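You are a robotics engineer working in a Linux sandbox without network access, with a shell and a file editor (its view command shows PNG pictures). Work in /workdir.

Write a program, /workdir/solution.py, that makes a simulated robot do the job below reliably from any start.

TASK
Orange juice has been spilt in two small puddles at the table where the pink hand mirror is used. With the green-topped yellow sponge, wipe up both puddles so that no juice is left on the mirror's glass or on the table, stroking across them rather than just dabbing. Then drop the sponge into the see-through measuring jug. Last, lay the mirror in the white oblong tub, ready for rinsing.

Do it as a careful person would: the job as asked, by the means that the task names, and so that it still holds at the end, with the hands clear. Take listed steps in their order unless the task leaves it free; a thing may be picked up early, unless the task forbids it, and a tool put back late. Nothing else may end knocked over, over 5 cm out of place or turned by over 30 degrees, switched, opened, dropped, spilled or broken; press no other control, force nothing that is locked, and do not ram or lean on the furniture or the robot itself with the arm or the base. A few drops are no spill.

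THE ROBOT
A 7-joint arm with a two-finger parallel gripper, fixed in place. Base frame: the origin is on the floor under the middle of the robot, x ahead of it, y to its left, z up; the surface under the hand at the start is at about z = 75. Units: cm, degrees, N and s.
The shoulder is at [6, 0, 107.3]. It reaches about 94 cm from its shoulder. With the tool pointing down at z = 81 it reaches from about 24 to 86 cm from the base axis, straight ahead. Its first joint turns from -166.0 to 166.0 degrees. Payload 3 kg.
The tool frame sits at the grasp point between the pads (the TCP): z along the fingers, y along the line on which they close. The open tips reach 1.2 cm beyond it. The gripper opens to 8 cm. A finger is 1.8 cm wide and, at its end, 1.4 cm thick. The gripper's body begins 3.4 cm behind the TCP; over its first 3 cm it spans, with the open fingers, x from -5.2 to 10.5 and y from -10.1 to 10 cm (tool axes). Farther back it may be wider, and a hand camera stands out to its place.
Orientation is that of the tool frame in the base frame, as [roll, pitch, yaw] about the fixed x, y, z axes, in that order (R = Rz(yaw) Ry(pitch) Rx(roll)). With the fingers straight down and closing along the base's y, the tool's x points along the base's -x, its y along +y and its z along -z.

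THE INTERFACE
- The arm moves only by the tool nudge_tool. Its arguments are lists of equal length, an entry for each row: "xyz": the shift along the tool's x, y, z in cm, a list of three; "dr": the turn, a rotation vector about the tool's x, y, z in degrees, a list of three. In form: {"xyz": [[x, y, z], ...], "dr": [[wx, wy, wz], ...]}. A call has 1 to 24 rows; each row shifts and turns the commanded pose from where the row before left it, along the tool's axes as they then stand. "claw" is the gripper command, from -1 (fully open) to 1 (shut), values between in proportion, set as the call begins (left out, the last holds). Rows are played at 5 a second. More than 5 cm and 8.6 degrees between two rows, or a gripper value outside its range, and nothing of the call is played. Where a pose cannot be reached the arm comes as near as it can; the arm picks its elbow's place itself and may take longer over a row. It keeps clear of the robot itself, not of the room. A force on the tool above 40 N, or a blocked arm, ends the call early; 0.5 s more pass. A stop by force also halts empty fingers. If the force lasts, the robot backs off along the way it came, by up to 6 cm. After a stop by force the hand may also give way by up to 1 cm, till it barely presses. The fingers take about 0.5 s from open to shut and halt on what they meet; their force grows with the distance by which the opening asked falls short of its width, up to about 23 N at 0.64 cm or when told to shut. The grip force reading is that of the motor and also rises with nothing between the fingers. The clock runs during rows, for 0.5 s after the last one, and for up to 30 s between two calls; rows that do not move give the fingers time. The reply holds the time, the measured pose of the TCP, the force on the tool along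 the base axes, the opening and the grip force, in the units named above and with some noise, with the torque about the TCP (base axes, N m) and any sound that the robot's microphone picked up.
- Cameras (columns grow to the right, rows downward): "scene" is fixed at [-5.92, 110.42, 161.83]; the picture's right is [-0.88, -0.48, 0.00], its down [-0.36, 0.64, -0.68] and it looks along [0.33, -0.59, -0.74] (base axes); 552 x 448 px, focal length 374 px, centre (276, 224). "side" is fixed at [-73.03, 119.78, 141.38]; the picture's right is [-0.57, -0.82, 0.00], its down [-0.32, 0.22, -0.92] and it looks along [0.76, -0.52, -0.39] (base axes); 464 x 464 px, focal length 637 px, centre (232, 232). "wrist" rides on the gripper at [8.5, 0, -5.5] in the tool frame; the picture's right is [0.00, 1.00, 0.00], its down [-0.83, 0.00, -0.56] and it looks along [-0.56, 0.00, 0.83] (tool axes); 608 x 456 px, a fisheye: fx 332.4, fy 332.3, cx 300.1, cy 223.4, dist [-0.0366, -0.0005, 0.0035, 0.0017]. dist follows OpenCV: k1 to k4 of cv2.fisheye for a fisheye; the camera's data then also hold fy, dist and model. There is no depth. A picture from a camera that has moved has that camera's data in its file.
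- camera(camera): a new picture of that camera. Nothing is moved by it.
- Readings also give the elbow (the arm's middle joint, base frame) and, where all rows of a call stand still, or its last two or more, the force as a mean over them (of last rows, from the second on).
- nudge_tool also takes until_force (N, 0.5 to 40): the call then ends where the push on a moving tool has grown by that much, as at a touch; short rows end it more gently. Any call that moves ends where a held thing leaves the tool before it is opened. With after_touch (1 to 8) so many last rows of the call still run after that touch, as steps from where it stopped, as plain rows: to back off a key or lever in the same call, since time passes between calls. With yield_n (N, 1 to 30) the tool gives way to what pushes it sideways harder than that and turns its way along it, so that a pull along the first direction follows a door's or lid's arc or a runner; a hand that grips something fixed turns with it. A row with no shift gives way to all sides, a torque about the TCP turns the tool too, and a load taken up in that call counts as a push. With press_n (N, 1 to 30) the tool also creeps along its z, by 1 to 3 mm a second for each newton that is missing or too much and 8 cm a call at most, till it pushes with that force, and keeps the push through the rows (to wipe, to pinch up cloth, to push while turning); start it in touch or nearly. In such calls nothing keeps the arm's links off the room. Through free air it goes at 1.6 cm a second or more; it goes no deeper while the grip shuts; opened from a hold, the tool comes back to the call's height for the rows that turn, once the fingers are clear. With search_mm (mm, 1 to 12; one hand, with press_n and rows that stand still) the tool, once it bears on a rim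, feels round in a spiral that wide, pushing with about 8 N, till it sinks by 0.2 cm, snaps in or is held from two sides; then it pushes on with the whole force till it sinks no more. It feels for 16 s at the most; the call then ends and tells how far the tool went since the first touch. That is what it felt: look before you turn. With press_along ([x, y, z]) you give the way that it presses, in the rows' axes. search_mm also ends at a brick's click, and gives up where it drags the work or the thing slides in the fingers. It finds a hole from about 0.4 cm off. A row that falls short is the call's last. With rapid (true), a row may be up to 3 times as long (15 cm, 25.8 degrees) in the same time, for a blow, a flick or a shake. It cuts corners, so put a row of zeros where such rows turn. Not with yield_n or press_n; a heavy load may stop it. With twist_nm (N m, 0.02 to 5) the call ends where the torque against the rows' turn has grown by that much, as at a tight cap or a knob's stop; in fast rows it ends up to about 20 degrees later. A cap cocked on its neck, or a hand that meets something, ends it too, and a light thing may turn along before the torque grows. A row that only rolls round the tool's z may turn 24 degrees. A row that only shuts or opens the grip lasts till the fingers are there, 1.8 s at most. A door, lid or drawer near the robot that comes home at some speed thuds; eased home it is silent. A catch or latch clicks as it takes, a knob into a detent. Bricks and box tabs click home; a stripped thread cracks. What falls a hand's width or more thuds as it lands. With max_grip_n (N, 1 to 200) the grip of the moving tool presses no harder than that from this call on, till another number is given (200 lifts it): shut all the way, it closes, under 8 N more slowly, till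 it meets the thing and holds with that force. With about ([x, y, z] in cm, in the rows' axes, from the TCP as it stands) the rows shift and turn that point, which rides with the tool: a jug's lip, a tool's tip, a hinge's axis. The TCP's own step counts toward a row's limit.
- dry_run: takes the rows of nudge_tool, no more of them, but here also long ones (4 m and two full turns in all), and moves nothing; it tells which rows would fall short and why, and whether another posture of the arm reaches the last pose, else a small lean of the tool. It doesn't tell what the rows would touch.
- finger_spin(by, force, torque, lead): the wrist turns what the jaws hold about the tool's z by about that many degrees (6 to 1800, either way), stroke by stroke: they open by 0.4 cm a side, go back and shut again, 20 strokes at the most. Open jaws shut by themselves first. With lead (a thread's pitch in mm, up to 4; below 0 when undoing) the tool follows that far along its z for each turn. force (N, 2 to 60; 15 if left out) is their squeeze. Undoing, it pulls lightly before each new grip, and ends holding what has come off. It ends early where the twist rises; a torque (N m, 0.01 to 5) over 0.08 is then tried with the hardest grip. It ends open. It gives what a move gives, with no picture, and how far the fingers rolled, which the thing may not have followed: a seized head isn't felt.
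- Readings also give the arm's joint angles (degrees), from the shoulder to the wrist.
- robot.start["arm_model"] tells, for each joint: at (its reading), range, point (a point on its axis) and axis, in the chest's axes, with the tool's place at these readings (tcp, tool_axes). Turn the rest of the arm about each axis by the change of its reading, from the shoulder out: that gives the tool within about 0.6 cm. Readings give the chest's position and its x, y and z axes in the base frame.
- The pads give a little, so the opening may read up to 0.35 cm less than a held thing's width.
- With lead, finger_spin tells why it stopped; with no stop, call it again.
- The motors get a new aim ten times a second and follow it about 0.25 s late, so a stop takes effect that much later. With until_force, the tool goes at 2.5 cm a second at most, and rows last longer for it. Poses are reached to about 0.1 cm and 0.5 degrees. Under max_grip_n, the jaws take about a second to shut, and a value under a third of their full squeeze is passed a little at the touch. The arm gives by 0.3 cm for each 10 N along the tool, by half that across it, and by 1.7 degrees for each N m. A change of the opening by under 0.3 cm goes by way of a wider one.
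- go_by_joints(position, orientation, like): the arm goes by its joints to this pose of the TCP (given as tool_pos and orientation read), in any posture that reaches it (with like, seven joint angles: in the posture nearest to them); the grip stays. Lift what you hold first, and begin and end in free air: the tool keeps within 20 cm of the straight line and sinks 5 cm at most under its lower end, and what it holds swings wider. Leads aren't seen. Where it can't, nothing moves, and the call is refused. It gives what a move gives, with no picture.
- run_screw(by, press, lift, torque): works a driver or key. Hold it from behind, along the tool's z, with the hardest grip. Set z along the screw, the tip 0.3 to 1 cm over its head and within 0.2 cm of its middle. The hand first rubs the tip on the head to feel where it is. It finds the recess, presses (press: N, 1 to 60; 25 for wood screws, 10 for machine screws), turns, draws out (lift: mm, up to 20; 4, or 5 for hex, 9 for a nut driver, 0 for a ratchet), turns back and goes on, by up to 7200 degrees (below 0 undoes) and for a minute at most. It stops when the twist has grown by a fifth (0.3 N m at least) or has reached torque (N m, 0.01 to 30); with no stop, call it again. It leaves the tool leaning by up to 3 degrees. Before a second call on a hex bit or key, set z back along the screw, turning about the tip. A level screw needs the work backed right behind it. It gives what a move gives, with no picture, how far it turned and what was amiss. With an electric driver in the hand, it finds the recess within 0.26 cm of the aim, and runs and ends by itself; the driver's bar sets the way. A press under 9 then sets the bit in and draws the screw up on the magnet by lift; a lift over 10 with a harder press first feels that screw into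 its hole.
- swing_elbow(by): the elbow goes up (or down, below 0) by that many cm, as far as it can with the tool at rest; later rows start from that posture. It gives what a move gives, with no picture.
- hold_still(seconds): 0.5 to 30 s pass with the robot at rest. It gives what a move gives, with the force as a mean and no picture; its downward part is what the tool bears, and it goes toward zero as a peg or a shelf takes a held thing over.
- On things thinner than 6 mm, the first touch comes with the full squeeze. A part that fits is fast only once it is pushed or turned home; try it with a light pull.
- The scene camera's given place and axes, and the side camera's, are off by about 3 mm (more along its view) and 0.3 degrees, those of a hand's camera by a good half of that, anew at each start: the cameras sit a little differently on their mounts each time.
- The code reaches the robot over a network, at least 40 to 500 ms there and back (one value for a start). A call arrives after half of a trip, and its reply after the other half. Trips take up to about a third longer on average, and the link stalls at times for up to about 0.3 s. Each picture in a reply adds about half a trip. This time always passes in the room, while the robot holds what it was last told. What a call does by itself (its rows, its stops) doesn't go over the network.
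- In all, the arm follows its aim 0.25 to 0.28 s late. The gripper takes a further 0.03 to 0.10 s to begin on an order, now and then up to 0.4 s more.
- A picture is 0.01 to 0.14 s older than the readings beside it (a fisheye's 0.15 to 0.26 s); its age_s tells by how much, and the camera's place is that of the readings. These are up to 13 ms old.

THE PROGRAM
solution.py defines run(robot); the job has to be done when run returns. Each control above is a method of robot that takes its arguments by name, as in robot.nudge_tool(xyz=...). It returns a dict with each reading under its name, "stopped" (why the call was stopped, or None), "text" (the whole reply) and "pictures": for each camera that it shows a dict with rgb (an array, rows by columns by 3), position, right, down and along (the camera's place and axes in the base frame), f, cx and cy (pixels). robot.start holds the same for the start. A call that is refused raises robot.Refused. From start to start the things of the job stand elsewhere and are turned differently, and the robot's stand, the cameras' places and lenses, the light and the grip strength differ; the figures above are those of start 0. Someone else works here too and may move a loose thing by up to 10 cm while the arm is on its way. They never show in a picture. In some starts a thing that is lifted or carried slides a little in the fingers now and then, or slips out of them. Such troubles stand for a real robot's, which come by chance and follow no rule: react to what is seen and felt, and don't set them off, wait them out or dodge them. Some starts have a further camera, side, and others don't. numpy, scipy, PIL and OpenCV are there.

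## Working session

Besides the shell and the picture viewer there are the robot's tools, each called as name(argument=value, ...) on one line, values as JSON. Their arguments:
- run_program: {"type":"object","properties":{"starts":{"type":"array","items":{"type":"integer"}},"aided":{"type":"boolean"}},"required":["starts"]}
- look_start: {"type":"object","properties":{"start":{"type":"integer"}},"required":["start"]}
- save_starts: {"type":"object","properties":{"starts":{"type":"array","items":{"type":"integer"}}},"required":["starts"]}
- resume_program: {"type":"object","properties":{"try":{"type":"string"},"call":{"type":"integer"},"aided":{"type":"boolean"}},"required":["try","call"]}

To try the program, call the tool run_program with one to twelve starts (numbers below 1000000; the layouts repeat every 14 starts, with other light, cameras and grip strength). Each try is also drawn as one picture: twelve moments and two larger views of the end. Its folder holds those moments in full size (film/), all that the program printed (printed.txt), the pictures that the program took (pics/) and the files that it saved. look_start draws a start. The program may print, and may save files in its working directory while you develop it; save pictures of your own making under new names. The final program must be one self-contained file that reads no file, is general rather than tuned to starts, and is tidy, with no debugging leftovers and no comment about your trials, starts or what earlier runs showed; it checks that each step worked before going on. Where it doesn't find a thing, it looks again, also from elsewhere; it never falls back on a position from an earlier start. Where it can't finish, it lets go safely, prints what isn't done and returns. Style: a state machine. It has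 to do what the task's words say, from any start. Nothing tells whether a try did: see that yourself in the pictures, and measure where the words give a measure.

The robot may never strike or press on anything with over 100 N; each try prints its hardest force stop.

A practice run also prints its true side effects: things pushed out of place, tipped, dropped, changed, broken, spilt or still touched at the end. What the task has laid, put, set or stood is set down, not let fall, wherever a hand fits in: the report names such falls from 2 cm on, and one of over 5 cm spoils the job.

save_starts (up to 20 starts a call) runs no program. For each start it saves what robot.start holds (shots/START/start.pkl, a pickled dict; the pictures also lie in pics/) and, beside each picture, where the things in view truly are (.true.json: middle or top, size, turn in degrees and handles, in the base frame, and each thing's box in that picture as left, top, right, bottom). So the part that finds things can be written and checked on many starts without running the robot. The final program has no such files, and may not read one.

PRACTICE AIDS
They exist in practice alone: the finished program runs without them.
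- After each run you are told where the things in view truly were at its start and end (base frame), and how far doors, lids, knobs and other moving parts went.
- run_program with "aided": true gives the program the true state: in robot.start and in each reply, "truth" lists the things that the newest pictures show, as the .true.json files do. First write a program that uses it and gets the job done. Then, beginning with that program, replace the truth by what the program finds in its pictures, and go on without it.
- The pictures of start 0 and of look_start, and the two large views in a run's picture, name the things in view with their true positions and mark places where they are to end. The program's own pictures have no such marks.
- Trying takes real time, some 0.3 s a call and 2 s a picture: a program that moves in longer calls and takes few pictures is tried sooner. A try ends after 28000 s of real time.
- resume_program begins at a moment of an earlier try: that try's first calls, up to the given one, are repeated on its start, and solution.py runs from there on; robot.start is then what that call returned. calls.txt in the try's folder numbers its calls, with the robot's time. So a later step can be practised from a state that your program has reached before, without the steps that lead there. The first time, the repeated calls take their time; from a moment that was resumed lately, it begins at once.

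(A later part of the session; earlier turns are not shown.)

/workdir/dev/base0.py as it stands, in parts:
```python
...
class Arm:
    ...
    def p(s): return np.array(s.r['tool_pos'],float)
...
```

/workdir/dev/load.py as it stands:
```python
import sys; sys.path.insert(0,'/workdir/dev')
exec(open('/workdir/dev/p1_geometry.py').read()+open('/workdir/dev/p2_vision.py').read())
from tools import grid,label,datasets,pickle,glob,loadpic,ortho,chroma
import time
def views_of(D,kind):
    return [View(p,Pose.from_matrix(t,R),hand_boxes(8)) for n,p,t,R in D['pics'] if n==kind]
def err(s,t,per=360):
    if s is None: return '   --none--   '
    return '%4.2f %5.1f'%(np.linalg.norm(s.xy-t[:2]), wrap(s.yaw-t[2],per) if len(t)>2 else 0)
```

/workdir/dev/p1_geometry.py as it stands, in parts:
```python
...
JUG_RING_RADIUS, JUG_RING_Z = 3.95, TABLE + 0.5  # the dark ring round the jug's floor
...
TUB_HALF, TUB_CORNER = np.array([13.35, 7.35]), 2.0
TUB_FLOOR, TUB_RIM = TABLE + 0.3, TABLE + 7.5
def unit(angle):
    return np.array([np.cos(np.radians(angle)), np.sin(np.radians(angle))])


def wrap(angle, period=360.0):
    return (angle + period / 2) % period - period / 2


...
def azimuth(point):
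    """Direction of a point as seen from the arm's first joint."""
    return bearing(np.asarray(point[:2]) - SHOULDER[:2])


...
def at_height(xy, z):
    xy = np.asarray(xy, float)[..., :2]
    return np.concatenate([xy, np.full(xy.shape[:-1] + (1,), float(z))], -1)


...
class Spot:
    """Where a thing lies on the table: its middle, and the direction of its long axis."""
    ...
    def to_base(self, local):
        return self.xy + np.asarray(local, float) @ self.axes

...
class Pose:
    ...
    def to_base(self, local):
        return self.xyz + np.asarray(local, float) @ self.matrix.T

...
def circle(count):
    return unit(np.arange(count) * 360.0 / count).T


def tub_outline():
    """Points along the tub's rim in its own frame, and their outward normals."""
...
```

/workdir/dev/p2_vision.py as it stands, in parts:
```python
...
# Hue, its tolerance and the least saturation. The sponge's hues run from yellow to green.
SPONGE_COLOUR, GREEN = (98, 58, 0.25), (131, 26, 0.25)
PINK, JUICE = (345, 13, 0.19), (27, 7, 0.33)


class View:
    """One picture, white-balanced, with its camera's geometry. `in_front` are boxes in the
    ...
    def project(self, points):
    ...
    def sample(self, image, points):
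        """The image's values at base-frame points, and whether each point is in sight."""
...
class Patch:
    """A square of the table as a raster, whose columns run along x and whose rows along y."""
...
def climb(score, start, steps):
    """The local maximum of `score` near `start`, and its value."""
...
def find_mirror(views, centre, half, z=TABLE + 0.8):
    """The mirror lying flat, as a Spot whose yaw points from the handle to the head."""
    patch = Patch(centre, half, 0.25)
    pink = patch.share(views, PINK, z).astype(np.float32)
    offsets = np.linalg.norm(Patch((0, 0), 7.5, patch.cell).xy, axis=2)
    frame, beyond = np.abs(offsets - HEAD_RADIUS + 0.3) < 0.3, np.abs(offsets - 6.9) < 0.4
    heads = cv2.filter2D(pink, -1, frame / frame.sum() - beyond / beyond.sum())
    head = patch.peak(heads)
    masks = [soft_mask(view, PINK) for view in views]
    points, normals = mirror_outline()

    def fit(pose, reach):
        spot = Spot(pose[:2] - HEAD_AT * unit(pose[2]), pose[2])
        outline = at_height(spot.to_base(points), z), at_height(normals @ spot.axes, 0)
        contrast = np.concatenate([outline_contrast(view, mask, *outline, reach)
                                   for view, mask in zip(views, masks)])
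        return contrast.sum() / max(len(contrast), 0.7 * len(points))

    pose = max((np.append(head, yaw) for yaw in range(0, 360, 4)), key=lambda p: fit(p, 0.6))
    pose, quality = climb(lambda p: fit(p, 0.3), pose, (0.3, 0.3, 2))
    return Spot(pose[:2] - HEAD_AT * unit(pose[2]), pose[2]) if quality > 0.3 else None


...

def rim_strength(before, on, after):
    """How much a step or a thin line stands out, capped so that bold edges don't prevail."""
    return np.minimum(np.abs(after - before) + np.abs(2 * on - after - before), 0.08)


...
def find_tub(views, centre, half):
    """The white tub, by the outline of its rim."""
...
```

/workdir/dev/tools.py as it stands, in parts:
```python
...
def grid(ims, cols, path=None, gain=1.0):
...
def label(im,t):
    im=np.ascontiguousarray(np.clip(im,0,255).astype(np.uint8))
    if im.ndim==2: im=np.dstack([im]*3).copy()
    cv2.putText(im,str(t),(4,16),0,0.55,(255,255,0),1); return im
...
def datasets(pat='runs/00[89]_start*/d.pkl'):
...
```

```bash
cd /workdir && cat > tmp/t4.py <<'E'
exec(open('dev/load.py').read())
ims=[]
for D in datasets():
    if D['n'] not in (0,5,6,8,12,9): continue
    V=views_of(D,'tub')
    v=V[0] if D['n'] not in (12,9) else V[1]
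    b=find_tub([v],D['tub'][:2]+3,12)
    im=np.clip(v.rgb*(0.5+0.5*v.usable[...,None]),0,255).astype(np.uint8)
    P,N=tub_outline()
    for s,c in ((b,(255,0,0)),(Spot(D['tub'][:2],D['tub'][2]),(0,160,0))):
        for x,y in v.project(at_height(s.to_base(P[::4]),TUB_RIM)): cv2.circle(im,(int(x),int(y)),1,c,-1)
    ims.append(label(im,D['n']))
    print(D['n'],err(find_tub(V,D['tub'][:2]+3,12),D['tub'],180))
grid(ims,3,'tmp/a.png')
E
python3 tmp/t4.py
```

```text
0 0.36   1.0
5 0.39   0.1
6 0.26   0.3
8 2.38   3.4
9 0.45  -0.9
12 0.61  -0.7
```

View /workdir/tmp/a.png

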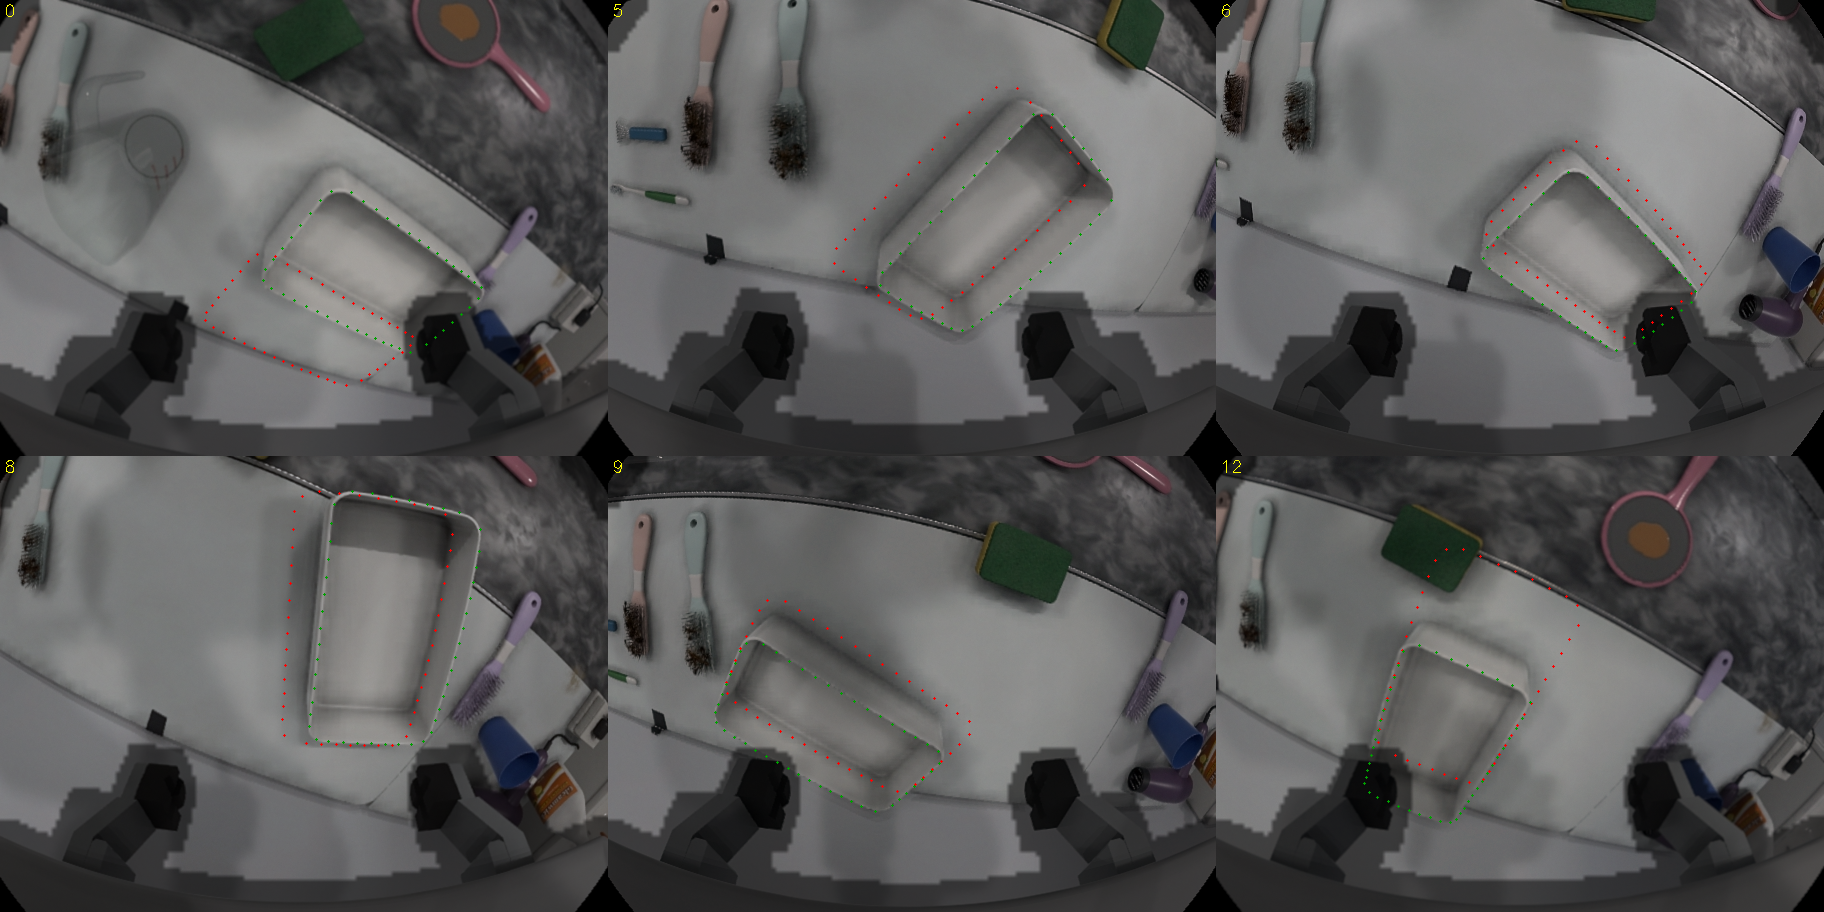

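```bash
cd /workdir && python3 - <<'E'
s=open('dev/p2_vision.py').read()
a=s.index('def rim_strength'); 
s=s[:a]+'''def sharp_part(view):
    """The picture's log brightness without its soft shades and shadows."""
    return cv2.GaussianBlur(view.log_grey, (0, 0), 0.7) - cv2.GaussianBlur(view.log_grey, (0, 0), 2)


def scan_for_tub(views, centre, half):
    """The poses at which a white rectangle of the tub's size has the clearest four sides."""
    patch = Patch(centre, half + 16, 0.3)
    size = patch.xy.shape[:2]
    plans = []
    for view in views:
        plan, seen = patch.plan(view, sharp_part(view), TUB_RIM)
        slope = [cv2.Sobel(plan, cv2.CV_32F, dx, 1 - dx, ksize=1) for dx in (1, 0)]
        bright = patch.plan(view, view.log_grey, TUB_RIM)[0] > view.white_level - 0.5
        plans.append((slope, seen.astype(np.float32), bright))
    count = np.maximum(sum(seen for _, seen, _ in plans), 1)
    white = sum(seen * bright for _, seen, bright in plans) / count
    edges = {yaw: sum(seen * np.minimum(np.abs(gx * np.float32(unit(yaw)[0])
                                               + gy * np.float32(unit(yaw)[1])), RIM_CAP)
                      for (gx, gy), seen, _ in plans) / count for yaw in range(0, 180, 3)}
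    long, short = np.round(TUB_HALF / patch.cell).astype(int)
    best = []
    for yaw in edges:
        turn = cv2.getRotationMatrix2D(((size[1] - 1) / 2, (size[0] - 1) / 2), yaw, 1)
        across = cv2.warpAffine(edges[(yaw + 90) % 180] - edges[yaw], turn, size)
        sides = cv2.blur(across, (2 * long - 10, 3))
        ends = cv2.blur(-across, (3, 2 * short - 10))
        four = [np.roll(sides, short, 0), np.roll(sides, -short, 0),
                np.roll(ends, long, 1), np.roll(ends, -long, 1)]
        inside = cv2.blur(cv2.warpAffine(white, turn, size), (2 * long, 2 * short))
        score = np.prod(np.maximum(four, RIM_CAP / 20), axis=0) ** 0.25 * (inside > 0.75)
        score = score.astype(np.float32)
        peaks = (score == cv2.dilate(score, np.ones((7, 7)))) & (score > 0.7 * score.max())
        middles = Spot(np.array(centre[:2]), yaw).to_base(patch.xy[peaks] - centre[:2])
        best += [(value, (*middle, yaw)) for value, middle in zip(score[peaks], middles)]
    return [pose for _, pose in sorted(best, reverse=True)[:10]]


def find_tub(views, centre, half):
    """The white tub, by the outline of its rim."""
    points, normals = tub_outline()
    images = [sharp_part(view) for view in views]

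    def fit(pose):
        spot = Spot(pose[:2], pose[2])
        rim, across = at_height(spot.to_base(points), TUB_RIM), at_height(normals @ spot.axes, 0)
        band = np.vstack([rim + d * across for d in (-0.3, -0.15, 0, 0.15, 0.3)])
        total, count = np.zeros(len(points)), np.zeros(len(points))
        for view, image in zip(views, images):
            values, seen = view.sample(image, band)
            seen = seen.reshape(5, -1).all(0)
            total += seen * np.minimum(np.ptp(values.reshape(5, -1), axis=0) / RIM_CAP, 1)
            count += seen
        return (total / np.maximum(count, 1)).sum() / max((count > 0).sum(), 0.7 * len(points))

    fits = [climb(fit, start, (0.3, 0.3, 1.5)) for start in scan_for_tub(views, centre, half)]
    pose, quality = max(fits, key=lambda entry: entry[1], default=(None, 0))
    find_tub.fits = fits
    return Spot(pose[:2], pose[2]) if quality > 0.5 else None
'''
s=s.replace("PINK, JUICE = (345, 13, 0.19), (27, 7, 0.33)\n","PINK, JUICE = (345, 13, 0.19), (27, 7, 0.33)\nRIM_CAP = 0.03      # an edge counts up to this contrast, so that bold edges don't prevail\n")
s=s.replace("SPONGE_COLOUR, GREEN = (98, 58, 0.25), (131, 26, 0.25)","SPONGE_COLOUR = (98, 58, 0.25)")
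open('dev/p2_vision.py','w').write(s)
E
cat > tmp/t5.py <<'E'
exec(open('dev/load.py').read())
import sys
RIM_CAP=float(sys.argv[1])
def rep(V,c,h,D):
    b=find_tub(V,c,h); F=find_tub.fits
    g=[q for p,q in F if np.linalg.norm(p[:2]-D['tub'][:2])<1.5 and abs(wrap(p[2]-D['tub'][2],180))<4]; bad=[q for p,q in F if q not in g]
    return err(b,D['tub'],180)+' %.2f/%.2f |'%(max(g,default=0),max(bad,default=0))
for D in datasets():
    V=views_of(D,'tub'); c=D['tub'][:2]+3
    print('%2d'%D['n'],*[rep(v,c,12,D) for v in ([V[0]],[V[1]],V)],rep(views_of(D,'survey'),np.array([40,55.]),45,D),rep([View(D['start']['scene'])],c,12,D))
E
nproc; (python3 tmp/t5.py 0.03 > tmp/o1 & python3 tmp/t5.py 0.05 > tmp/o2; wait); cat tmp/o1; echo; cat tmp/o2
```

```text
2
 0 0.29  -0.4 1.00/0.91 | 0.55  -0.3 0.93/0.70 | 0.46  -0.2 0.96/0.56 | 0.66  -0.2 0.83/0.54 | 0.70  -0.1 1.00/0.95 |
 1 0.28   0.8 1.00/0.95 | 0.44  -0.4 0.97/0.85 | 0.21  -0.5 0.98/0.65 | 0.31   0.4 0.99/0.00 | 0.59   1.9 1.00/0.86 |
 2 0.50   1.5 0.99/0.00 | 0.33   1.5 1.00/0.66 | 0.50   0.4 0.99/0.00 | 0.45   0.4 0.96/0.00 | 0.74   0.4 1.00/0.99 |
 3 0.13   0.5 0.99/0.88 | 0.31   1.0 1.00/0.88 | 0.14   0.7 1.00/0.88 | 0.17   0.1 0.93/0.70 | 0.11  -0.1 0.97/0.97 |
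 4 0.43   0.0 1.00/0.64 | 0.12  -0.5 0.96/0.66 | 0.14  -0.5 0.97/0.54 | 0.37  -0.3 0.82/0.72 | 1.18   0.1 0.94/0.81 |
 5 0.13   1.0 0.98/0.40 | 0.34   1.6 1.00/0.73 | 0.18   0.8 0.99/0.61 | 0.19   0.3 0.95/0.68 | 0.19   2.5 0.97/0.94 |
 6 0.58   0.1 1.00/0.84 | 0.22   3.2 1.00/0.82 | 0.29   1.1 1.00/0.00 | 0.23   2.0 0.98/0.00 | 0.72  -1.0 1.00/0.90 |
 7 0.29   0.9 1.00/0.96 | 0.33  -0.0 0.97/0.71 | 0.18  -1.1 0.98/0.00 | 0.45  -1.0 0.90/0.59 | 0.79   3.3 0.97/0.91 |
 8 0.49  -0.7 1.00/0.67 | 0.16   0.7 0.96/0.96 | 0.16   0.7 0.98/0.65 | 0.26   1.0 0.98/0.68 | 0.49   1.1 0.98/0.89 |
 9 0.53   0.1 1.00/0.00 | 0.37  -1.4 0.98/0.76 | 0.25  -0.2 0.99/0.76 | 0.18  -0.3 0.91/0.00 | 1.01   1.9 0.96/0.94 |
10 0.51   0.6 1.00/0.89 | 0.47   1.4 0.99/0.88 | 0.54   0.5 0.99/0.86 | 0.25  -0.4 0.96/0.00 | 1.30  -0.6 1.00/0.99 |
11 0.21  -0.8 0.95/0.58 | 0.10   0.9 0.98/0.84 | 0.11   0.8 0.96/0.68 | 0.24  -0.4 0.89/0.86 | 0.47   0.8 1.00/0.93 |
12 0.54   0.7 0.97/0.77 | 0.36  -0.3 0.97/0.81 | 0.46  -0.3 0.97/0.77 | 0.80  -0.7 0.94/0.00 | 1.65   0.7 0.96/0.97 |
13 0.35  -0.4 1.00/0.65 | 0.04  -0.7 0.97/0.81 | 0.09  -0.6 0.98/0.58 | 0.14  -0.5 0.88/0.63 | 0.51   1.2 1.00/0.86 |

 0 0.30   0.1 0.98/0.86 | 0.46  -0.2 0.85/0.63 | 0.37  -0.5 0.90/0.49 | 0.55  -0.4 0.69/0.38 | 0.77  -0.0 1.00/0.87 |
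 1 0.08   2.0 1.00/0.87 | 0.17   0.3 0.90/0.75 | 0.06  -0.3 0.95/0.58 | 0.12   0.4 0.94/0.00 | 0.70   0.6 1.00/0.81 |
 2 0.45   1.3 0.95/0.62 | 0.38   0.3 0.98/0.00 | 0.45   1.4 0.96/0.00 | 0.47  -0.2 0.89/0.00 | 0.79  -0.0 0.99/0.94 |
 3 0.14   0.4 0.94/0.80 | 0.34   1.0 1.00/0.84 | 0.21   0.3 0.97/0.81 | 0.22  -1.2 0.78/0.61 | 0.16   0.2 0.91/0.88 |
 4 0.45  -1.3 0.98/0.53 | 0.09  -0.2 0.88/0.57 | 0.17  -0.1 0.91/0.42 | 0.35   0.0 0.68/0.57 | 1.23   0.5 0.82/0.60 |
 5 0.24   0.6 0.92/0.66 | 0.37  -0.8 0.99/0.68 | 0.24   0.4 0.95/0.57 | 0.11  -0.1 0.88/0.57 | 0.92  -3.3 0.96/0.85 |
 6 0.20   0.1 1.00/0.93 | 0.22   3.2 0.98/0.62 | 0.10   1.2 0.98/0.00 | 0.28   1.7 0.92/0.71 | 0.30   0.6 1.00/0.81 |
 7 0.22   0.4 0.98/0.93 | 0.05  -0.9 0.88/0.60 | 0.08  -0.6 0.92/0.60 | 0.40  -0.9 0.78/0.58 | 1.02   0.9 0.93/0.86 |
 8 0.08  -0.7 1.00/0.85 | 0.16   0.2 0.91/0.90 | 0.12   0.7 0.95/0.55 | 0.32  -0.2 0.93/0.56 | 0.43   0.6 0.91/0.76 |
 9 0.53   0.2 0.99/0.91 | 0.28  -0.5 0.93/0.65 | 0.25  -0.4 0.96/0.66 | 0.17  -0.5 0.74/0.60 | 1.12   1.0 0.91/0.83 |
10 0.38   1.0 0.96/0.82 | 0.50   0.7 0.96/0.82 | 0.51   0.7 0.95/0.78 | 0.34   0.6 0.87/0.00 | 1.46   0.3 0.97/0.92 |
11 0.18  -0.6 0.90/0.61 | 0.16   0.1 0.91/0.74 | 0.16   0.7 0.90/0.64 | 0.18  -0.4 0.77/0.71 | 0.36   0.4 0.99/0.85 |
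12 0.47   1.2 0.92/0.66 | 0.35  -0.3 0.91/0.69 | 0.42   0.8 0.90/0.66 | 0.73  -0.4 0.84/0.59 | 1.60   0.1 0.00/0.91 |
13 0.16   0.0 0.97/0.52 | 0.04  -0.6 0.88/0.70 | 0.14  -0.1 0.91/0.57 | 0.15  -0.5 0.74/0.49 | 0.57   0.4 0.94/0.64 |
```

```bash
cd /workdir && python3 - <<'E'
s=open('dev/p2_vision.py').read()
old=s[s.index("        band = np.vstack([rim + d * across"):s.index("        return (total / np.maximum(count, 1)).sum()")]
new='''        steps = np.linspace(-0.3, 0.3, 5)[:, None, None]
        crosses = np.array([rim + steps * across, rim + steps * across[:, [1, 0, 2]] * [1, -1, 0]])
        total, count = np.zeros(len(points)), np.zeros(len(points))
        for view, image in zip(views, images):
            values, seen = view.sample(image, crosses.reshape(10, -1, 3))
            over, along = np.minimum(np.ptp(values.reshape(2, 5, -1), axis=1) / RIM_CAP, 1)
            total += seen.all(0) * (over - along)
            count += seen.all(0)
'''
s=s.replace(old,new).replace("quality > 0.5 else None\n","quality > 0.3 else None\n") if False else s.replace(old,new)
s=s.replace("    return Spot(pose[:2], pose[2]) if quality > 0.5 else None","    return Spot(pose[:2], pose[2]) if quality > 0.3 else None")
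open('dev/p2_vision.py','w').write(s)
E
export OMP_NUM_THREADS=1; (python3 tmp/t5.py 0.04 > tmp/o1 & python3 tmp/t5.py 0.06 > tmp/o2; wait); cat tmp/o1; echo; cat tmp/o2
```

```text
 0 0.37  -0.1 0.74/0.65 | 0.48   0.2 0.58/0.36 | 0.45  -0.1 0.66/0.27 | 0.54   0.0 0.52/0.24 | 0.44   0.3 0.72/0.60 |
 1 0.77   0.6 0.62/0.27 | 0.54   0.3 0.62/0.30 | 0.59   0.4 0.56/0.31 | 0.78   0.4 0.65/0.00 | 0.64   0.2 0.59/0.37 |
 2 0.99   0.2 0.64/0.32 | 0.86   0.2 0.68/0.21 | 0.67   0.1 0.62/0.12 | 0.93   0.3 0.61/0.48 | 1.59  -0.6 0.00/0.70 |
 3 0.47   0.6 0.71/0.59 | 0.36   0.0 0.71/0.57 | 0.42   0.6 0.69/0.54 | 0.36   0.3 0.59/0.39 | 0.39   0.4 0.67/0.50 |
 4 0.67   0.4 0.73/0.28 | 0.65   0.6 0.60/0.35 | 0.66   0.4 0.65/0.34 | 0.85   0.5 0.47/0.36 | 1.58   2.2 0.45/0.47 |
 5 0.56  -0.5 0.70/0.28 | 1.08  -0.3 0.62/0.29 | 0.50  -0.2 0.69/0.33 | 0.57  -0.4 0.63/0.00 | 0.93  -0.7 0.65/0.53 |
 6 0.87   0.3 0.79/0.70 | 0.85   0.7 0.71/0.30 | 0.84   0.7 0.73/0.34 | 0.77   1.1 0.70/0.18 | 0.76   0.6 0.73/0.58 |
 7 0.79  -0.3 0.64/0.64 | 0.53   0.1 0.60/0.31 | 0.47  -0.2 0.62/0.00 | 0.66   0.2 0.63/0.15 | 1.24   0.4 0.68/0.54 |
 8 0.68   0.8 0.65/0.35 | 0.90   0.4 0.54/0.53 | 0.42   0.2 0.54/0.30 | 0.57   1.0 0.64/0.23 | 1.06   0.7 0.64/0.37 |
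 9 1.02   0.1 0.74/0.69 | 0.75   0.2 0.60/0.34 | 0.94   0.3 0.67/0.32 | 0.54  -0.6 0.46/0.44 | 1.61  -0.2 0.00/0.65 |
10 0.91   1.0 0.68/0.45 | 0.93   0.6 0.65/0.35 | 0.94   0.9 0.65/0.35 | 0.69   0.3 0.59/0.00 | 1.82   1.6 0.65/0.72 |
11 0.46   0.4 0.59/0.35 | 0.09   0.0 0.61/0.28 | 0.27   0.2 0.56/0.31 | 0.48   0.2 0.56/0.39 | 0.99   0.7 0.62/0.46 |
12 0.68  -0.4 0.71/0.41 | 0.76  -0.3 0.66/0.46 | 0.76   0.0 0.68/0.35 | 0.85  -0.4 0.68/0.00 | 1.74  -0.2 0.51/0.68 |
13 0.50   0.2 0.64/0.23 | 0.56   0.1 0.64/0.44 | 0.49   0.1 0.63/0.23 | 0.43   0.1 0.53/0.28 | 0.82   0.1 0.73/0.48 |

 0 0.44   0.4 0.67/0.56 | 0.41   0.2 0.57/0.38 | 0.55  -0.0 0.60/0.28 | 0.54  -0.5 0.47/0.20 | 0.69   0.1 0.77/0.62 |
 1 0.65   0.9 0.65/0.30 | 0.51   0.4 0.60/0.32 | 0.68   0.4 0.57/0.31 | 0.74   0.4 0.66/0.00 | 0.53   0.3 0.66/0.41 |
 2 1.07   0.4 0.66/0.22 | 0.64   0.3 0.71/0.24 | 0.63  -0.1 0.66/0.00 | 0.78   0.7 0.61/0.00 | 1.49   0.2 0.71/0.67 |
 3 0.39   0.4 0.68/0.53 | 0.38   0.7 0.72/0.58 | 0.33   0.4 0.69/0.51 | 0.34   0.4 0.52/0.36 | 0.33   0.4 0.67/0.49 |
 4 0.62   0.3 0.70/0.23 | 0.38   0.7 0.54/0.30 | 0.62   0.4 0.59/0.00 | 0.73   0.8 0.40/0.31 | 1.50   1.6 0.45/0.45 |
 5 0.50  -0.5 0.65/0.34 | 0.30  -1.1 0.71/0.31 | 0.42  -0.3 0.66/0.23 | 0.49  -0.5 0.55/0.24 | 1.02  -2.1 0.66/0.54 |
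 6 0.75   0.0 0.84/0.71 | 0.78   0.6 0.70/0.17 | 0.77   0.6 0.75/0.00 | 0.69   0.7 0.65/0.25 | 0.23   0.3 0.81/0.58 |
 7 0.36   0.2 0.69/0.63 | 0.43  -0.0 0.55/0.28 | 0.43  -0.1 0.58/0.24 | 0.60  -0.1 0.54/0.17 | 1.22   0.4 0.68/0.55 |
 8 0.71   1.3 0.73/0.35 | 0.96   0.2 0.55/0.50 | 0.31   0.0 0.59/0.30 | 0.49   0.5 0.68/0.00 | 0.97   0.3 0.61/0.34 |
 9 0.91   0.2 0.75/0.51 | 0.92   0.1 0.57/0.34 | 0.90   0.3 0.64/0.31 | 0.55  -0.7 0.41/0.17 | 1.59   0.0 0.63/0.63 |
10 0.85   0.9 0.67/0.43 | 0.84   0.7 0.66/0.37 | 0.85   0.9 0.63/0.34 | 0.46  -0.1 0.56/0.00 | 1.76   1.1 0.00/0.73 |
11 0.36   1.1 0.62/0.37 | 0.11  -0.3 0.61/0.28 | 0.12   0.2 0.60/0.33 | 0.41  -0.3 0.52/0.35 | 0.28   0.6 0.70/0.47 |
12 0.69  -0.3 0.68/0.36 | 0.88  -0.3 0.62/0.41 | 0.70  -0.3 0.63/0.35 | 0.74  -0.6 0.61/0.27 | 1.60   0.0 0.00/0.67 |
13 0.64   0.2 0.65/0.36 | 0.52   0.3 0.57/0.39 | 0.46   0.2 0.60/0.22 | 0.38   0.2 0.47/0.19 | 0.76   0.4 0.66/0.35 |
```

```bash
cd /workdir && sed -i 's/^RIM_CAP = 0.03 /RIM_CAP = 0.05 /' dev/p2_vision.py && cat > tmp/t6.py <<'E'
exec(open('dev/load.py').read())
DS=[(D,views_of(D,'tub')+views_of(D,'survey')) for D in datasets()]
IM=[[sharp_part(v) for v in V] for D,V in DS]
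for half in ([13.35,7.35],[13.5,7.5],[13.2,7.2]):
  for z in (82.2,82.5,82.8):
    TUB_HALF=np.array(half); TUB_RIM=z
    points,normals=tub_outline(); out=[]
    for (D,views),images in zip(DS,IM):
        def fit(pose):
            spot = Spot(pose[:2], pose[2])
            rim, across = at_height(spot.to_base(points), TUB_RIM), at_height(normals @ spot.axes, 0)
            steps = np.linspace(-0.3, 0.3, 5)[:, None, None]
            crosses = np.array([rim + steps * across, rim + steps * across[:, [1, 0, 2]] * [1, -1, 0]])
            total, count = np.zeros(len(points)), np.zeros(len(points))
            for view, image in list(zip(views, images))[:4]:
                values, seen = view.sample(image, crosses.reshape(10, -1, 3))
                over, along = np.minimum(np.ptp(values.reshape(2, 5, -1), axis=1) / RIM_CAP, 1)
                total += seen.all(0) * (over - along)
                count += seen.all(0)
            return (total / np.maximum(count, 1)).sum() / max((count > 0).sum(), 0.7 * len(points))
        p,q=climb(fit,D['tub'],(.3,.3,1.5)); e=p[:2]-D['tub'][:2]; u=unit(azimuth(p))
        out.append([e@u,np.cross(u,e),np.linalg.norm(e),q])
    print(half,z,np.mean(out,0).round(2),np.max(out,0)[2].round(2))
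E
python3 tmp/t6.py 2>&1 | grep -v Warn
```

```text
  out.append([e@u,np.cross(u,e),np.linalg.norm(e),q])
[13.35, 7.35] 82.2 [-0.04 -0.    0.34  0.58] 0.69
[13.35, 7.35] 82.5 [ 0.04 -0.04  0.37  0.56] 0.66
[13.35, 7.35] 82.8 [-0.09 -0.13  0.4   0.53] 0.9
[13.5, 7.5] 82.2 [ 0.02 -0.01  0.33  0.57] 0.49
[13.5, 7.5] 82.5 [-0.26 -0.02  0.41  0.56] 0.84
[13.5, 7.5] 82.8 [-0.22 -0.07  0.4   0.53] 0.62
[13.2, 7.2] 82.2 [-0.02 -0.07  0.29  0.54] 0.52
[13.2, 7.2] 82.5 [ 0.12 -0.04  0.42  0.57] 0.74
[13.2, 7.2] 82.8 [ 0.   -0.08  0.37  0.55] 0.76
```

```bash
cd /workdir && cat > tmp/t6.py <<'E'
exec(open('dev/load.py').read())
DS=[(D,views_of(D,'tub')) for D in datasets()]
IM=[[sharp_part(v) for v in V] for D,V in DS]
rng=np.random.default_rng(0)
points,normals=tub_outline()
for reach,cap,w in ((0.3,0.05,1),(0.3,0.05,0),(0.2,0.05,0),(0.2,0.1,0),(0.15,0.06,0),(0.3,0.15,0),(0.15,0.06,1),(0.4,0.1,0)):
    out=[]
    for (D,views),images in zip(DS,IM):
      for k in range(3):
        def fit(pose):
            spot = Spot(pose[:2], pose[2])
            rim, across = at_height(spot.to_base(points), TUB_RIM), at_height(normals @ spot.axes, 0)
            steps = np.linspace(-reach, reach, 5)[:, None, None]
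            crosses = np.array([rim + steps * across, rim + steps * across[:, [1, 0, 2]] * [1, -1, 0]])
            total, count = np.zeros(len(points)), np.zeros(len(points))
            for view, image in list(zip(views, images))[:4]:
                values, seen = view.sample(image, crosses.reshape(10, -1, 3))
                over, along = np.minimum(np.ptp(values.reshape(2, 5, -1), axis=1) / cap, 1)
                total += seen.all(0) * (over - w*along)
                count += seen.all(0)
            return (total / np.maximum(count, 1)).sum() / max((count > 0).sum(), 0.7 * len(points))
        p,q=climb(fit,D['tub']+rng.normal(0,[.4,.4,1]),(.3,.3,1.5)); e=p[:2]-D['tub'][:2]; u=unit(azimuth(p))
        out.append([e@u,e@unit(azimuth(p)+90),np.linalg.norm(e),abs(p[2]-D['tub'][2]),q])
    print(reach,cap,w,np.mean(out,0).round(2),np.max(out,0)[2:4].round(2))
E
python3 tmp/t6.py 2>&1 | grep -v Warn
```

```text
0.3 0.05 1 [-0.06 -0.04  0.45  0.53  0.59] [0.78 2.85]
0.3 0.05 0 [-0.05 -0.07  0.26  0.51  0.93] [1.92 1.39]
0.2 0.05 0 [-0.03 -0.11  0.28  0.48  0.9 ] [1.19 2.31]
0.2 0.1 0 [-0.02 -0.05  0.27  0.39  0.74] [1.03 1.47]
0.15 0.06 0 [-0.01 -0.07  0.28  0.37  0.83] [1.22 1.62]
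0.3 0.15 0 [-0.02 -0.1   0.25  0.38  0.65] [0.55 1.33]
0.15 0.06 1 [-0.02 -0.09  0.3   0.55  0.58] [0.61 1.74]
0.4 0.1 0 [-0.04 -0.09  0.26  0.38  0.79] [0.5  1.37]
```

```bash
cd /workdir && python3 - <<'E'
s=open('dev/p2_vision.py').read()
a=s.index('def find_tub')
s=s[:a]+'''def find_tub(views, centre, half):
    """The white tub, by the outline of its rim."""
    points, normals = tub_outline()
    images = [sharp_part(view) for view in views]
    steps = np.linspace(-0.35, 0.35, 5)[:, None, None]

    def fit(pose, clutter_weight):
        spot = Spot(pose[:2], pose[2])
        rim, across = at_height(spot.to_base(points), TUB_RIM), at_height(normals @ spot.axes, 0)
        crosses = np.array([rim + steps * across, rim + steps * across[:, [1, 0, 2]] * [1, -1, 0]])
        total, count = np.zeros(len(points)), np.zeros(len(points))
        for view, image in zip(views, images):
            values, seen = view.sample(image, crosses.reshape(10, -1, 3))
            edge, clutter = np.minimum(np.ptp(values.reshape(2, 5, -1), axis=1) / 0.08, 1)
            total += seen.all(0) * (edge - clutter_weight * clutter)
            count += seen.all(0)
        return (total / np.maximum(count, 1)).sum() / max((count > 0).sum(), 0.7 * len(points))

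    fits = [climb(lambda p: fit(p, 1), start, (0.3, 0.3, 1.5))
            for start in scan_for_tub(views, centre, half)]
    pose, quality = max(fits, key=lambda entry: entry[1], default=(None, 0))
    find_tub.fits = fits
    if quality < 0.3:
        return None
    pose, _ = climb(lambda p: fit(p, 0), pose, (0.3, 0.3, 1))
    return Spot(pose[:2], pose[2])
'''
open('dev/p2_vision.py','w').write(s)
E
export OMP_NUM_THREADS=1; python3 tmp/t5.py 0.05 > tmp/o1 &
cat > tmp/t7.py <<'E'
exec(open('dev/load.py').read())
ims=[]
for D in datasets():
    if D['n'] not in (5,8,4): continue
    for v in views_of(D,'jug')[:2]+[max(views_of(D,'survey'),key=lambda v:-np.linalg.norm(v.position[:2]-D['jug']))]:
        im=np.clip(v.rgb*1.3,0,255).astype(np.uint8)
        for z,r in ((75.5,4.6),(89.5,6.6)):
            for x,y in v.project(at_height(D['jug']+r*circle(12),z)): cv2.circle(im,(int(x),int(y)),1,(255,0,0),-1)
        ims.append(label(im,D['n']))
grid(ims,3,'tmp/a.png')
E
python3 tmp/t7.py; wait; cat tmp/o1
```

```text
 0 0.29   0.0 0.63/0.52 | 0.43  -0.5 0.56/0.40 | 0.40   0.4 0.56/0.26 | 0.60  -0.4 0.44/0.19 | 0.63  -0.8 0.81/0.61 |
 1 0.09  -0.5 0.66/0.28 | 0.06   0.5 0.57/0.28 | 0.07  -0.3 0.56/0.31 | 0.36   0.7 0.63/0.00 | 0.66   0.4 0.69/0.41 |
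 2 0.63  -0.1 0.67/0.22 | 0.45  -0.5 0.70/0.00 | 0.57  -0.4 0.66/0.00 | 0.43   0.0 0.58/0.00 | 0.63  -0.4 0.68/0.61 |
 3 0.20   0.3 0.61/0.48 | 0.37   1.0 0.72/0.57 | 0.19   0.3 0.66/0.48 | 0.24  -0.5 0.47/0.34 | 0.00   0.2 0.63/0.47 |
 4 0.29  -0.1 0.67/0.35 | 0.13   0.1 0.49/0.27 | 0.17   0.2 0.53/0.21 | 0.38  -0.2 0.35/0.27 | 1.27   0.4 0.41/0.30 |
 5 0.11   0.2 0.59/0.27 | 0.33   0.5 0.69/0.35 | 0.32  -0.6 0.64/0.28 | 0.14  -0.2 0.51/0.22 | 0.88  -1.5 0.67/0.53 |
 6 0.33   0.1 0.85/0.72 | 0.22  -0.1 0.68/0.24 | 0.17  -0.8 0.72/0.00 | 0.33  -0.2 0.60/0.26 | 0.26   1.3 0.82/0.47 |
 7 0.07  -0.6 0.67/0.62 | 0.04  -0.5 0.49/0.26 | 0.05  -0.5 0.54/0.26 | 0.29  -1.3 0.47/0.17 | 1.09  -0.4 0.66/0.57 |
 8 0.51   0.0 0.74/0.33 | 0.18   0.3 0.54/0.48 | 0.21   0.8 0.61/0.27 | 0.42  -0.2 0.68/0.22 | 0.89   0.6 0.54/0.30 |
 9 0.32   0.2 0.71/0.52 | 0.28  -0.7 0.53/0.37 | 0.27  -0.3 0.59/0.29 | 0.19  -0.4 0.37/0.17 | 1.56   0.1 0.61/0.61 |
10 0.53   0.5 0.62/0.40 | 0.42   0.8 0.63/0.43 | 0.46   0.4 0.58/0.34 | 0.33   1.0 0.51/0.00 | 1.43   0.6 0.00/0.68 |
11 0.11  -0.1 0.61/0.38 | 0.18  -0.0 0.57/0.29 | 0.17  -0.0 0.58/0.37 | 0.13  -0.4 0.48/0.32 | 0.35  -0.0 0.70/0.44 |
12 0.41   0.0 0.59/0.33 | 0.41   1.3 0.49/0.36 | 0.41   0.0 0.56/0.31 | 0.65  -0.4 0.54/0.28 | 1.56   0.0 0.00/0.65 |
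13 0.15  -0.0 0.66/0.20 | 0.08  -0.4 0.49/0.30 | 0.11  -0.3 0.55/0.23 | 0.07  -0.4 0.42/0.24 | 0.61  -0.3 0.62/0.35 |
```

View /workdir/tmp/a.png

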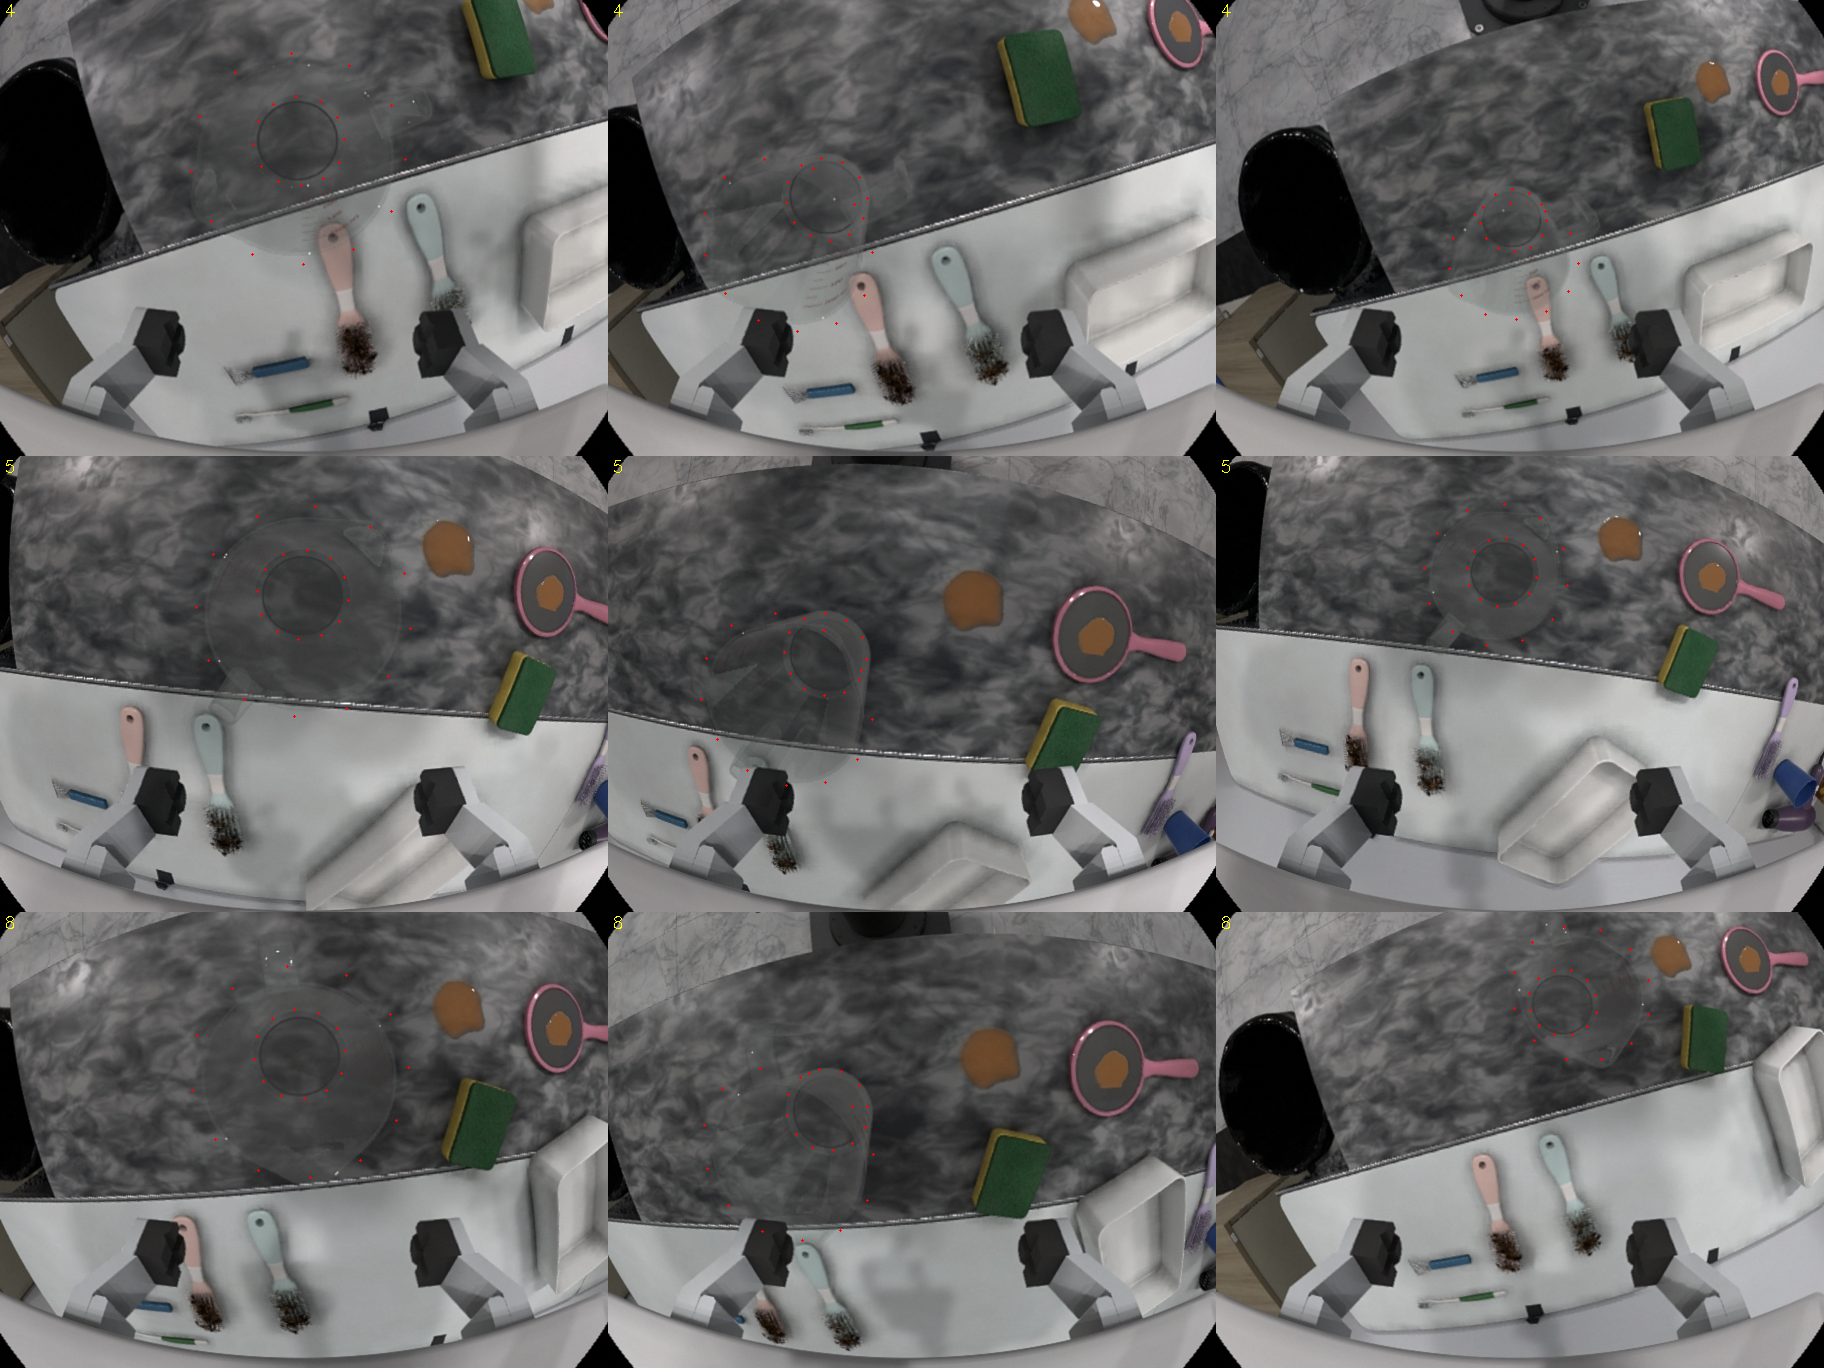

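```bash
cd /workdir && cat > tmp/t8.py <<'E'
exec(open('dev/load.py').read())
import sys
def scores(view,centre,half,var):
    patch = Patch(centre, half + JUG_RING_RADIUS + 1, 0.15)
    def shifted(image, by):
        move = np.float32([[1, 0, -by[0] / patch.cell], [0, 1, -by[1] / patch.cell]])
        return cv2.warpAffine(image, move, image.shape[::-1], borderMode=cv2.BORDER_REPLICATE)
    kind,d,cap=var
    plan, seen = patch.plan(view, view.log_grey, JUG_RING_Z)
    plan = cv2.GaussianBlur(plan, (0, 0), 0.6)
    def f(across):
        p=plan
        if 'a' in kind:
            t=across[::-1]*[1,-1]; p=(plan+shifted(plan,t*.22)+shifted(plan,-t*.22))/3
        a,b=shifted(p,across*d),shifted(p,-across*d)
        if 'min' in kind: return np.clip((np.minimum(a,b)-p)/cap,-0.43,1)
        if 'lin' in kind: return np.clip(((a+b)/2-p)/cap,-1,1)
        if 'mix' in kind: return np.clip(((a+b)/2-p-0.2*np.abs(a-b))/cap,-0.6,1)
    darker=[seen*f(ac) for ac in circle(24)[:12]]
    return sum(shifted(darker[(n+1) // 2 % 12], JUG_RING_RADIUS * normal) for n, normal in enumerate(circle(48))) / 48,patch
VAR=eval(sys.argv[1])
DS=[(D,views_of(D,'survey'),views_of(D,'jug')) for D in datasets()]
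for var in VAR:
    o=[];o2=[]
    for D,S,J in DS:
        def gb(V,c,h):
            r=[scores(v,c,h,var) for v in V]
            return max(sc[np.linalg.norm(pa.xy-D['jug'],axis=2)<1].max() for sc,pa in r),max(sc[np.linalg.norm(pa.xy-D['jug'],axis=2)>2].max() for sc,pa in r)
        o.append(gb(S,np.array([48,40.]),48)); o2.append(gb(J[:1],D['jug'],14)+gb(J[1:2],D['jug'],14)+gb(J[2:],D['jug'],14))
    o=np.array(o);o2=np.array(o2)
    print(var,'survey good',np.sort(o[:,0])[:4].round(2),'bad',np.sort(o[:,1])[-3:].round(2),'above',np.sort(o2[:,0])[:3].round(2),o2[:,1].max().round(2),'obl',np.sort(o2[:,[2,4]].ravel())[:5].round(2),o2[:,[3,5]].max().round(2),flush=True)
E
export OMP_NUM_THREADS=1; python3 tmp/t8.py "[('min',.4,.07),('lin',.35,.04),('lin',.25,.03),('mix',.35,.05)]" > tmp/o1 & python3 tmp/t8.py "[('lin_a',.35,.03),('mix_a',.35,.03),('lin_a',.25,.02),('mix',.3,.025)]" > tmp/o2; wait; cat tmp/o1 tmp/o2
```

```text
Traceback (most recent call last):
  File "/workdir/tmp/t8.py", line 29, in <module>
    o.append(gb(S,np.array([48,40.]),48)); o2.append(gb(J[:1],D['jug'],14)+gb(J[1:2],D['jug'],14)+gb(J[2:],D['jug'],14))
             ~~^^^^^^^^^^^^^^^^^^^^^^^^^
  File "/workdir/tmp/t8.py", line 28, in gb
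    return max(sc[np.linalg.norm(pa.xy-D['jug'],axis=2)<1].max() for sc,pa in r),max(sc[np.linalg.norm(pa.xy-D['jug'],axis=2)>2].max() for sc,pa in r)
           ~~~^^^^^^^^^^^^^^^^^^^^^^^^^^^^^^^^^^^^^^^^^^^^^^^^^^^^^^^^^^^^^^^^^^
  File "/workdir/tmp/t8.py", line 28, in <genexpr>
    return max(sc[np.linalg.norm(pa.xy-D['jug'],axis=2)<1].max() for sc,pa in r),max(sc[np.linalg.norm(pa.xy-D['jug'],axis=2)>2].max() for sc,pa in r)
               ~~~~~~~~~~~~~~~~~~~~~~~~~~~~~~~~~~~~~~~~~~~~~~~^^
ValueError: zero-size array to reduction operation maximum which has no identity
Traceback (most recent call last):
  File "/workdir/tmp/t8.py", line 29, in <module>
    o.append(gb(S,np.array([48,40.]),48)); o2.append(gb(J[:1],D['jug'],14)+gb(J[1:2],D['jug'],14)+gb(J[2:],D['jug'],14))
             ~~^^^^^^^^^^^^^^^^^^^^^^^^^
  File "/workdir/tmp/t8.py", line 28, in gb
    return max(sc[np.linalg.norm(pa.xy-D['jug'],axis=2)<1].max() for sc,pa in r),max(sc[np.linalg.norm(pa.xy-D['jug'],axis=2)>2].max() for sc,pa in r)
           ~~~^^^^^^^^^^^^^^^^^^^^^^^^^^^^^^^^^^^^^^^^^^^^^^^^^^^^^^^^^^^^^^^^^^
  File "/workdir/tmp/t8.py", line 28, in <genexpr>
    return max(sc[np.linalg.norm(pa.xy-D['jug'],axis=2)<1].max() for sc,pa in r),max(sc[np.linalg.norm(pa.xy-D['jug'],axis=2)>2].max() for sc,pa in r)
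               ~~~~~~~~~~~~~~~~~~~~~~~~~~~~~~~~~~~~~~~~~~~~~~~^^
ValueError: zero-size array to reduction operation maximum which has no identity
```

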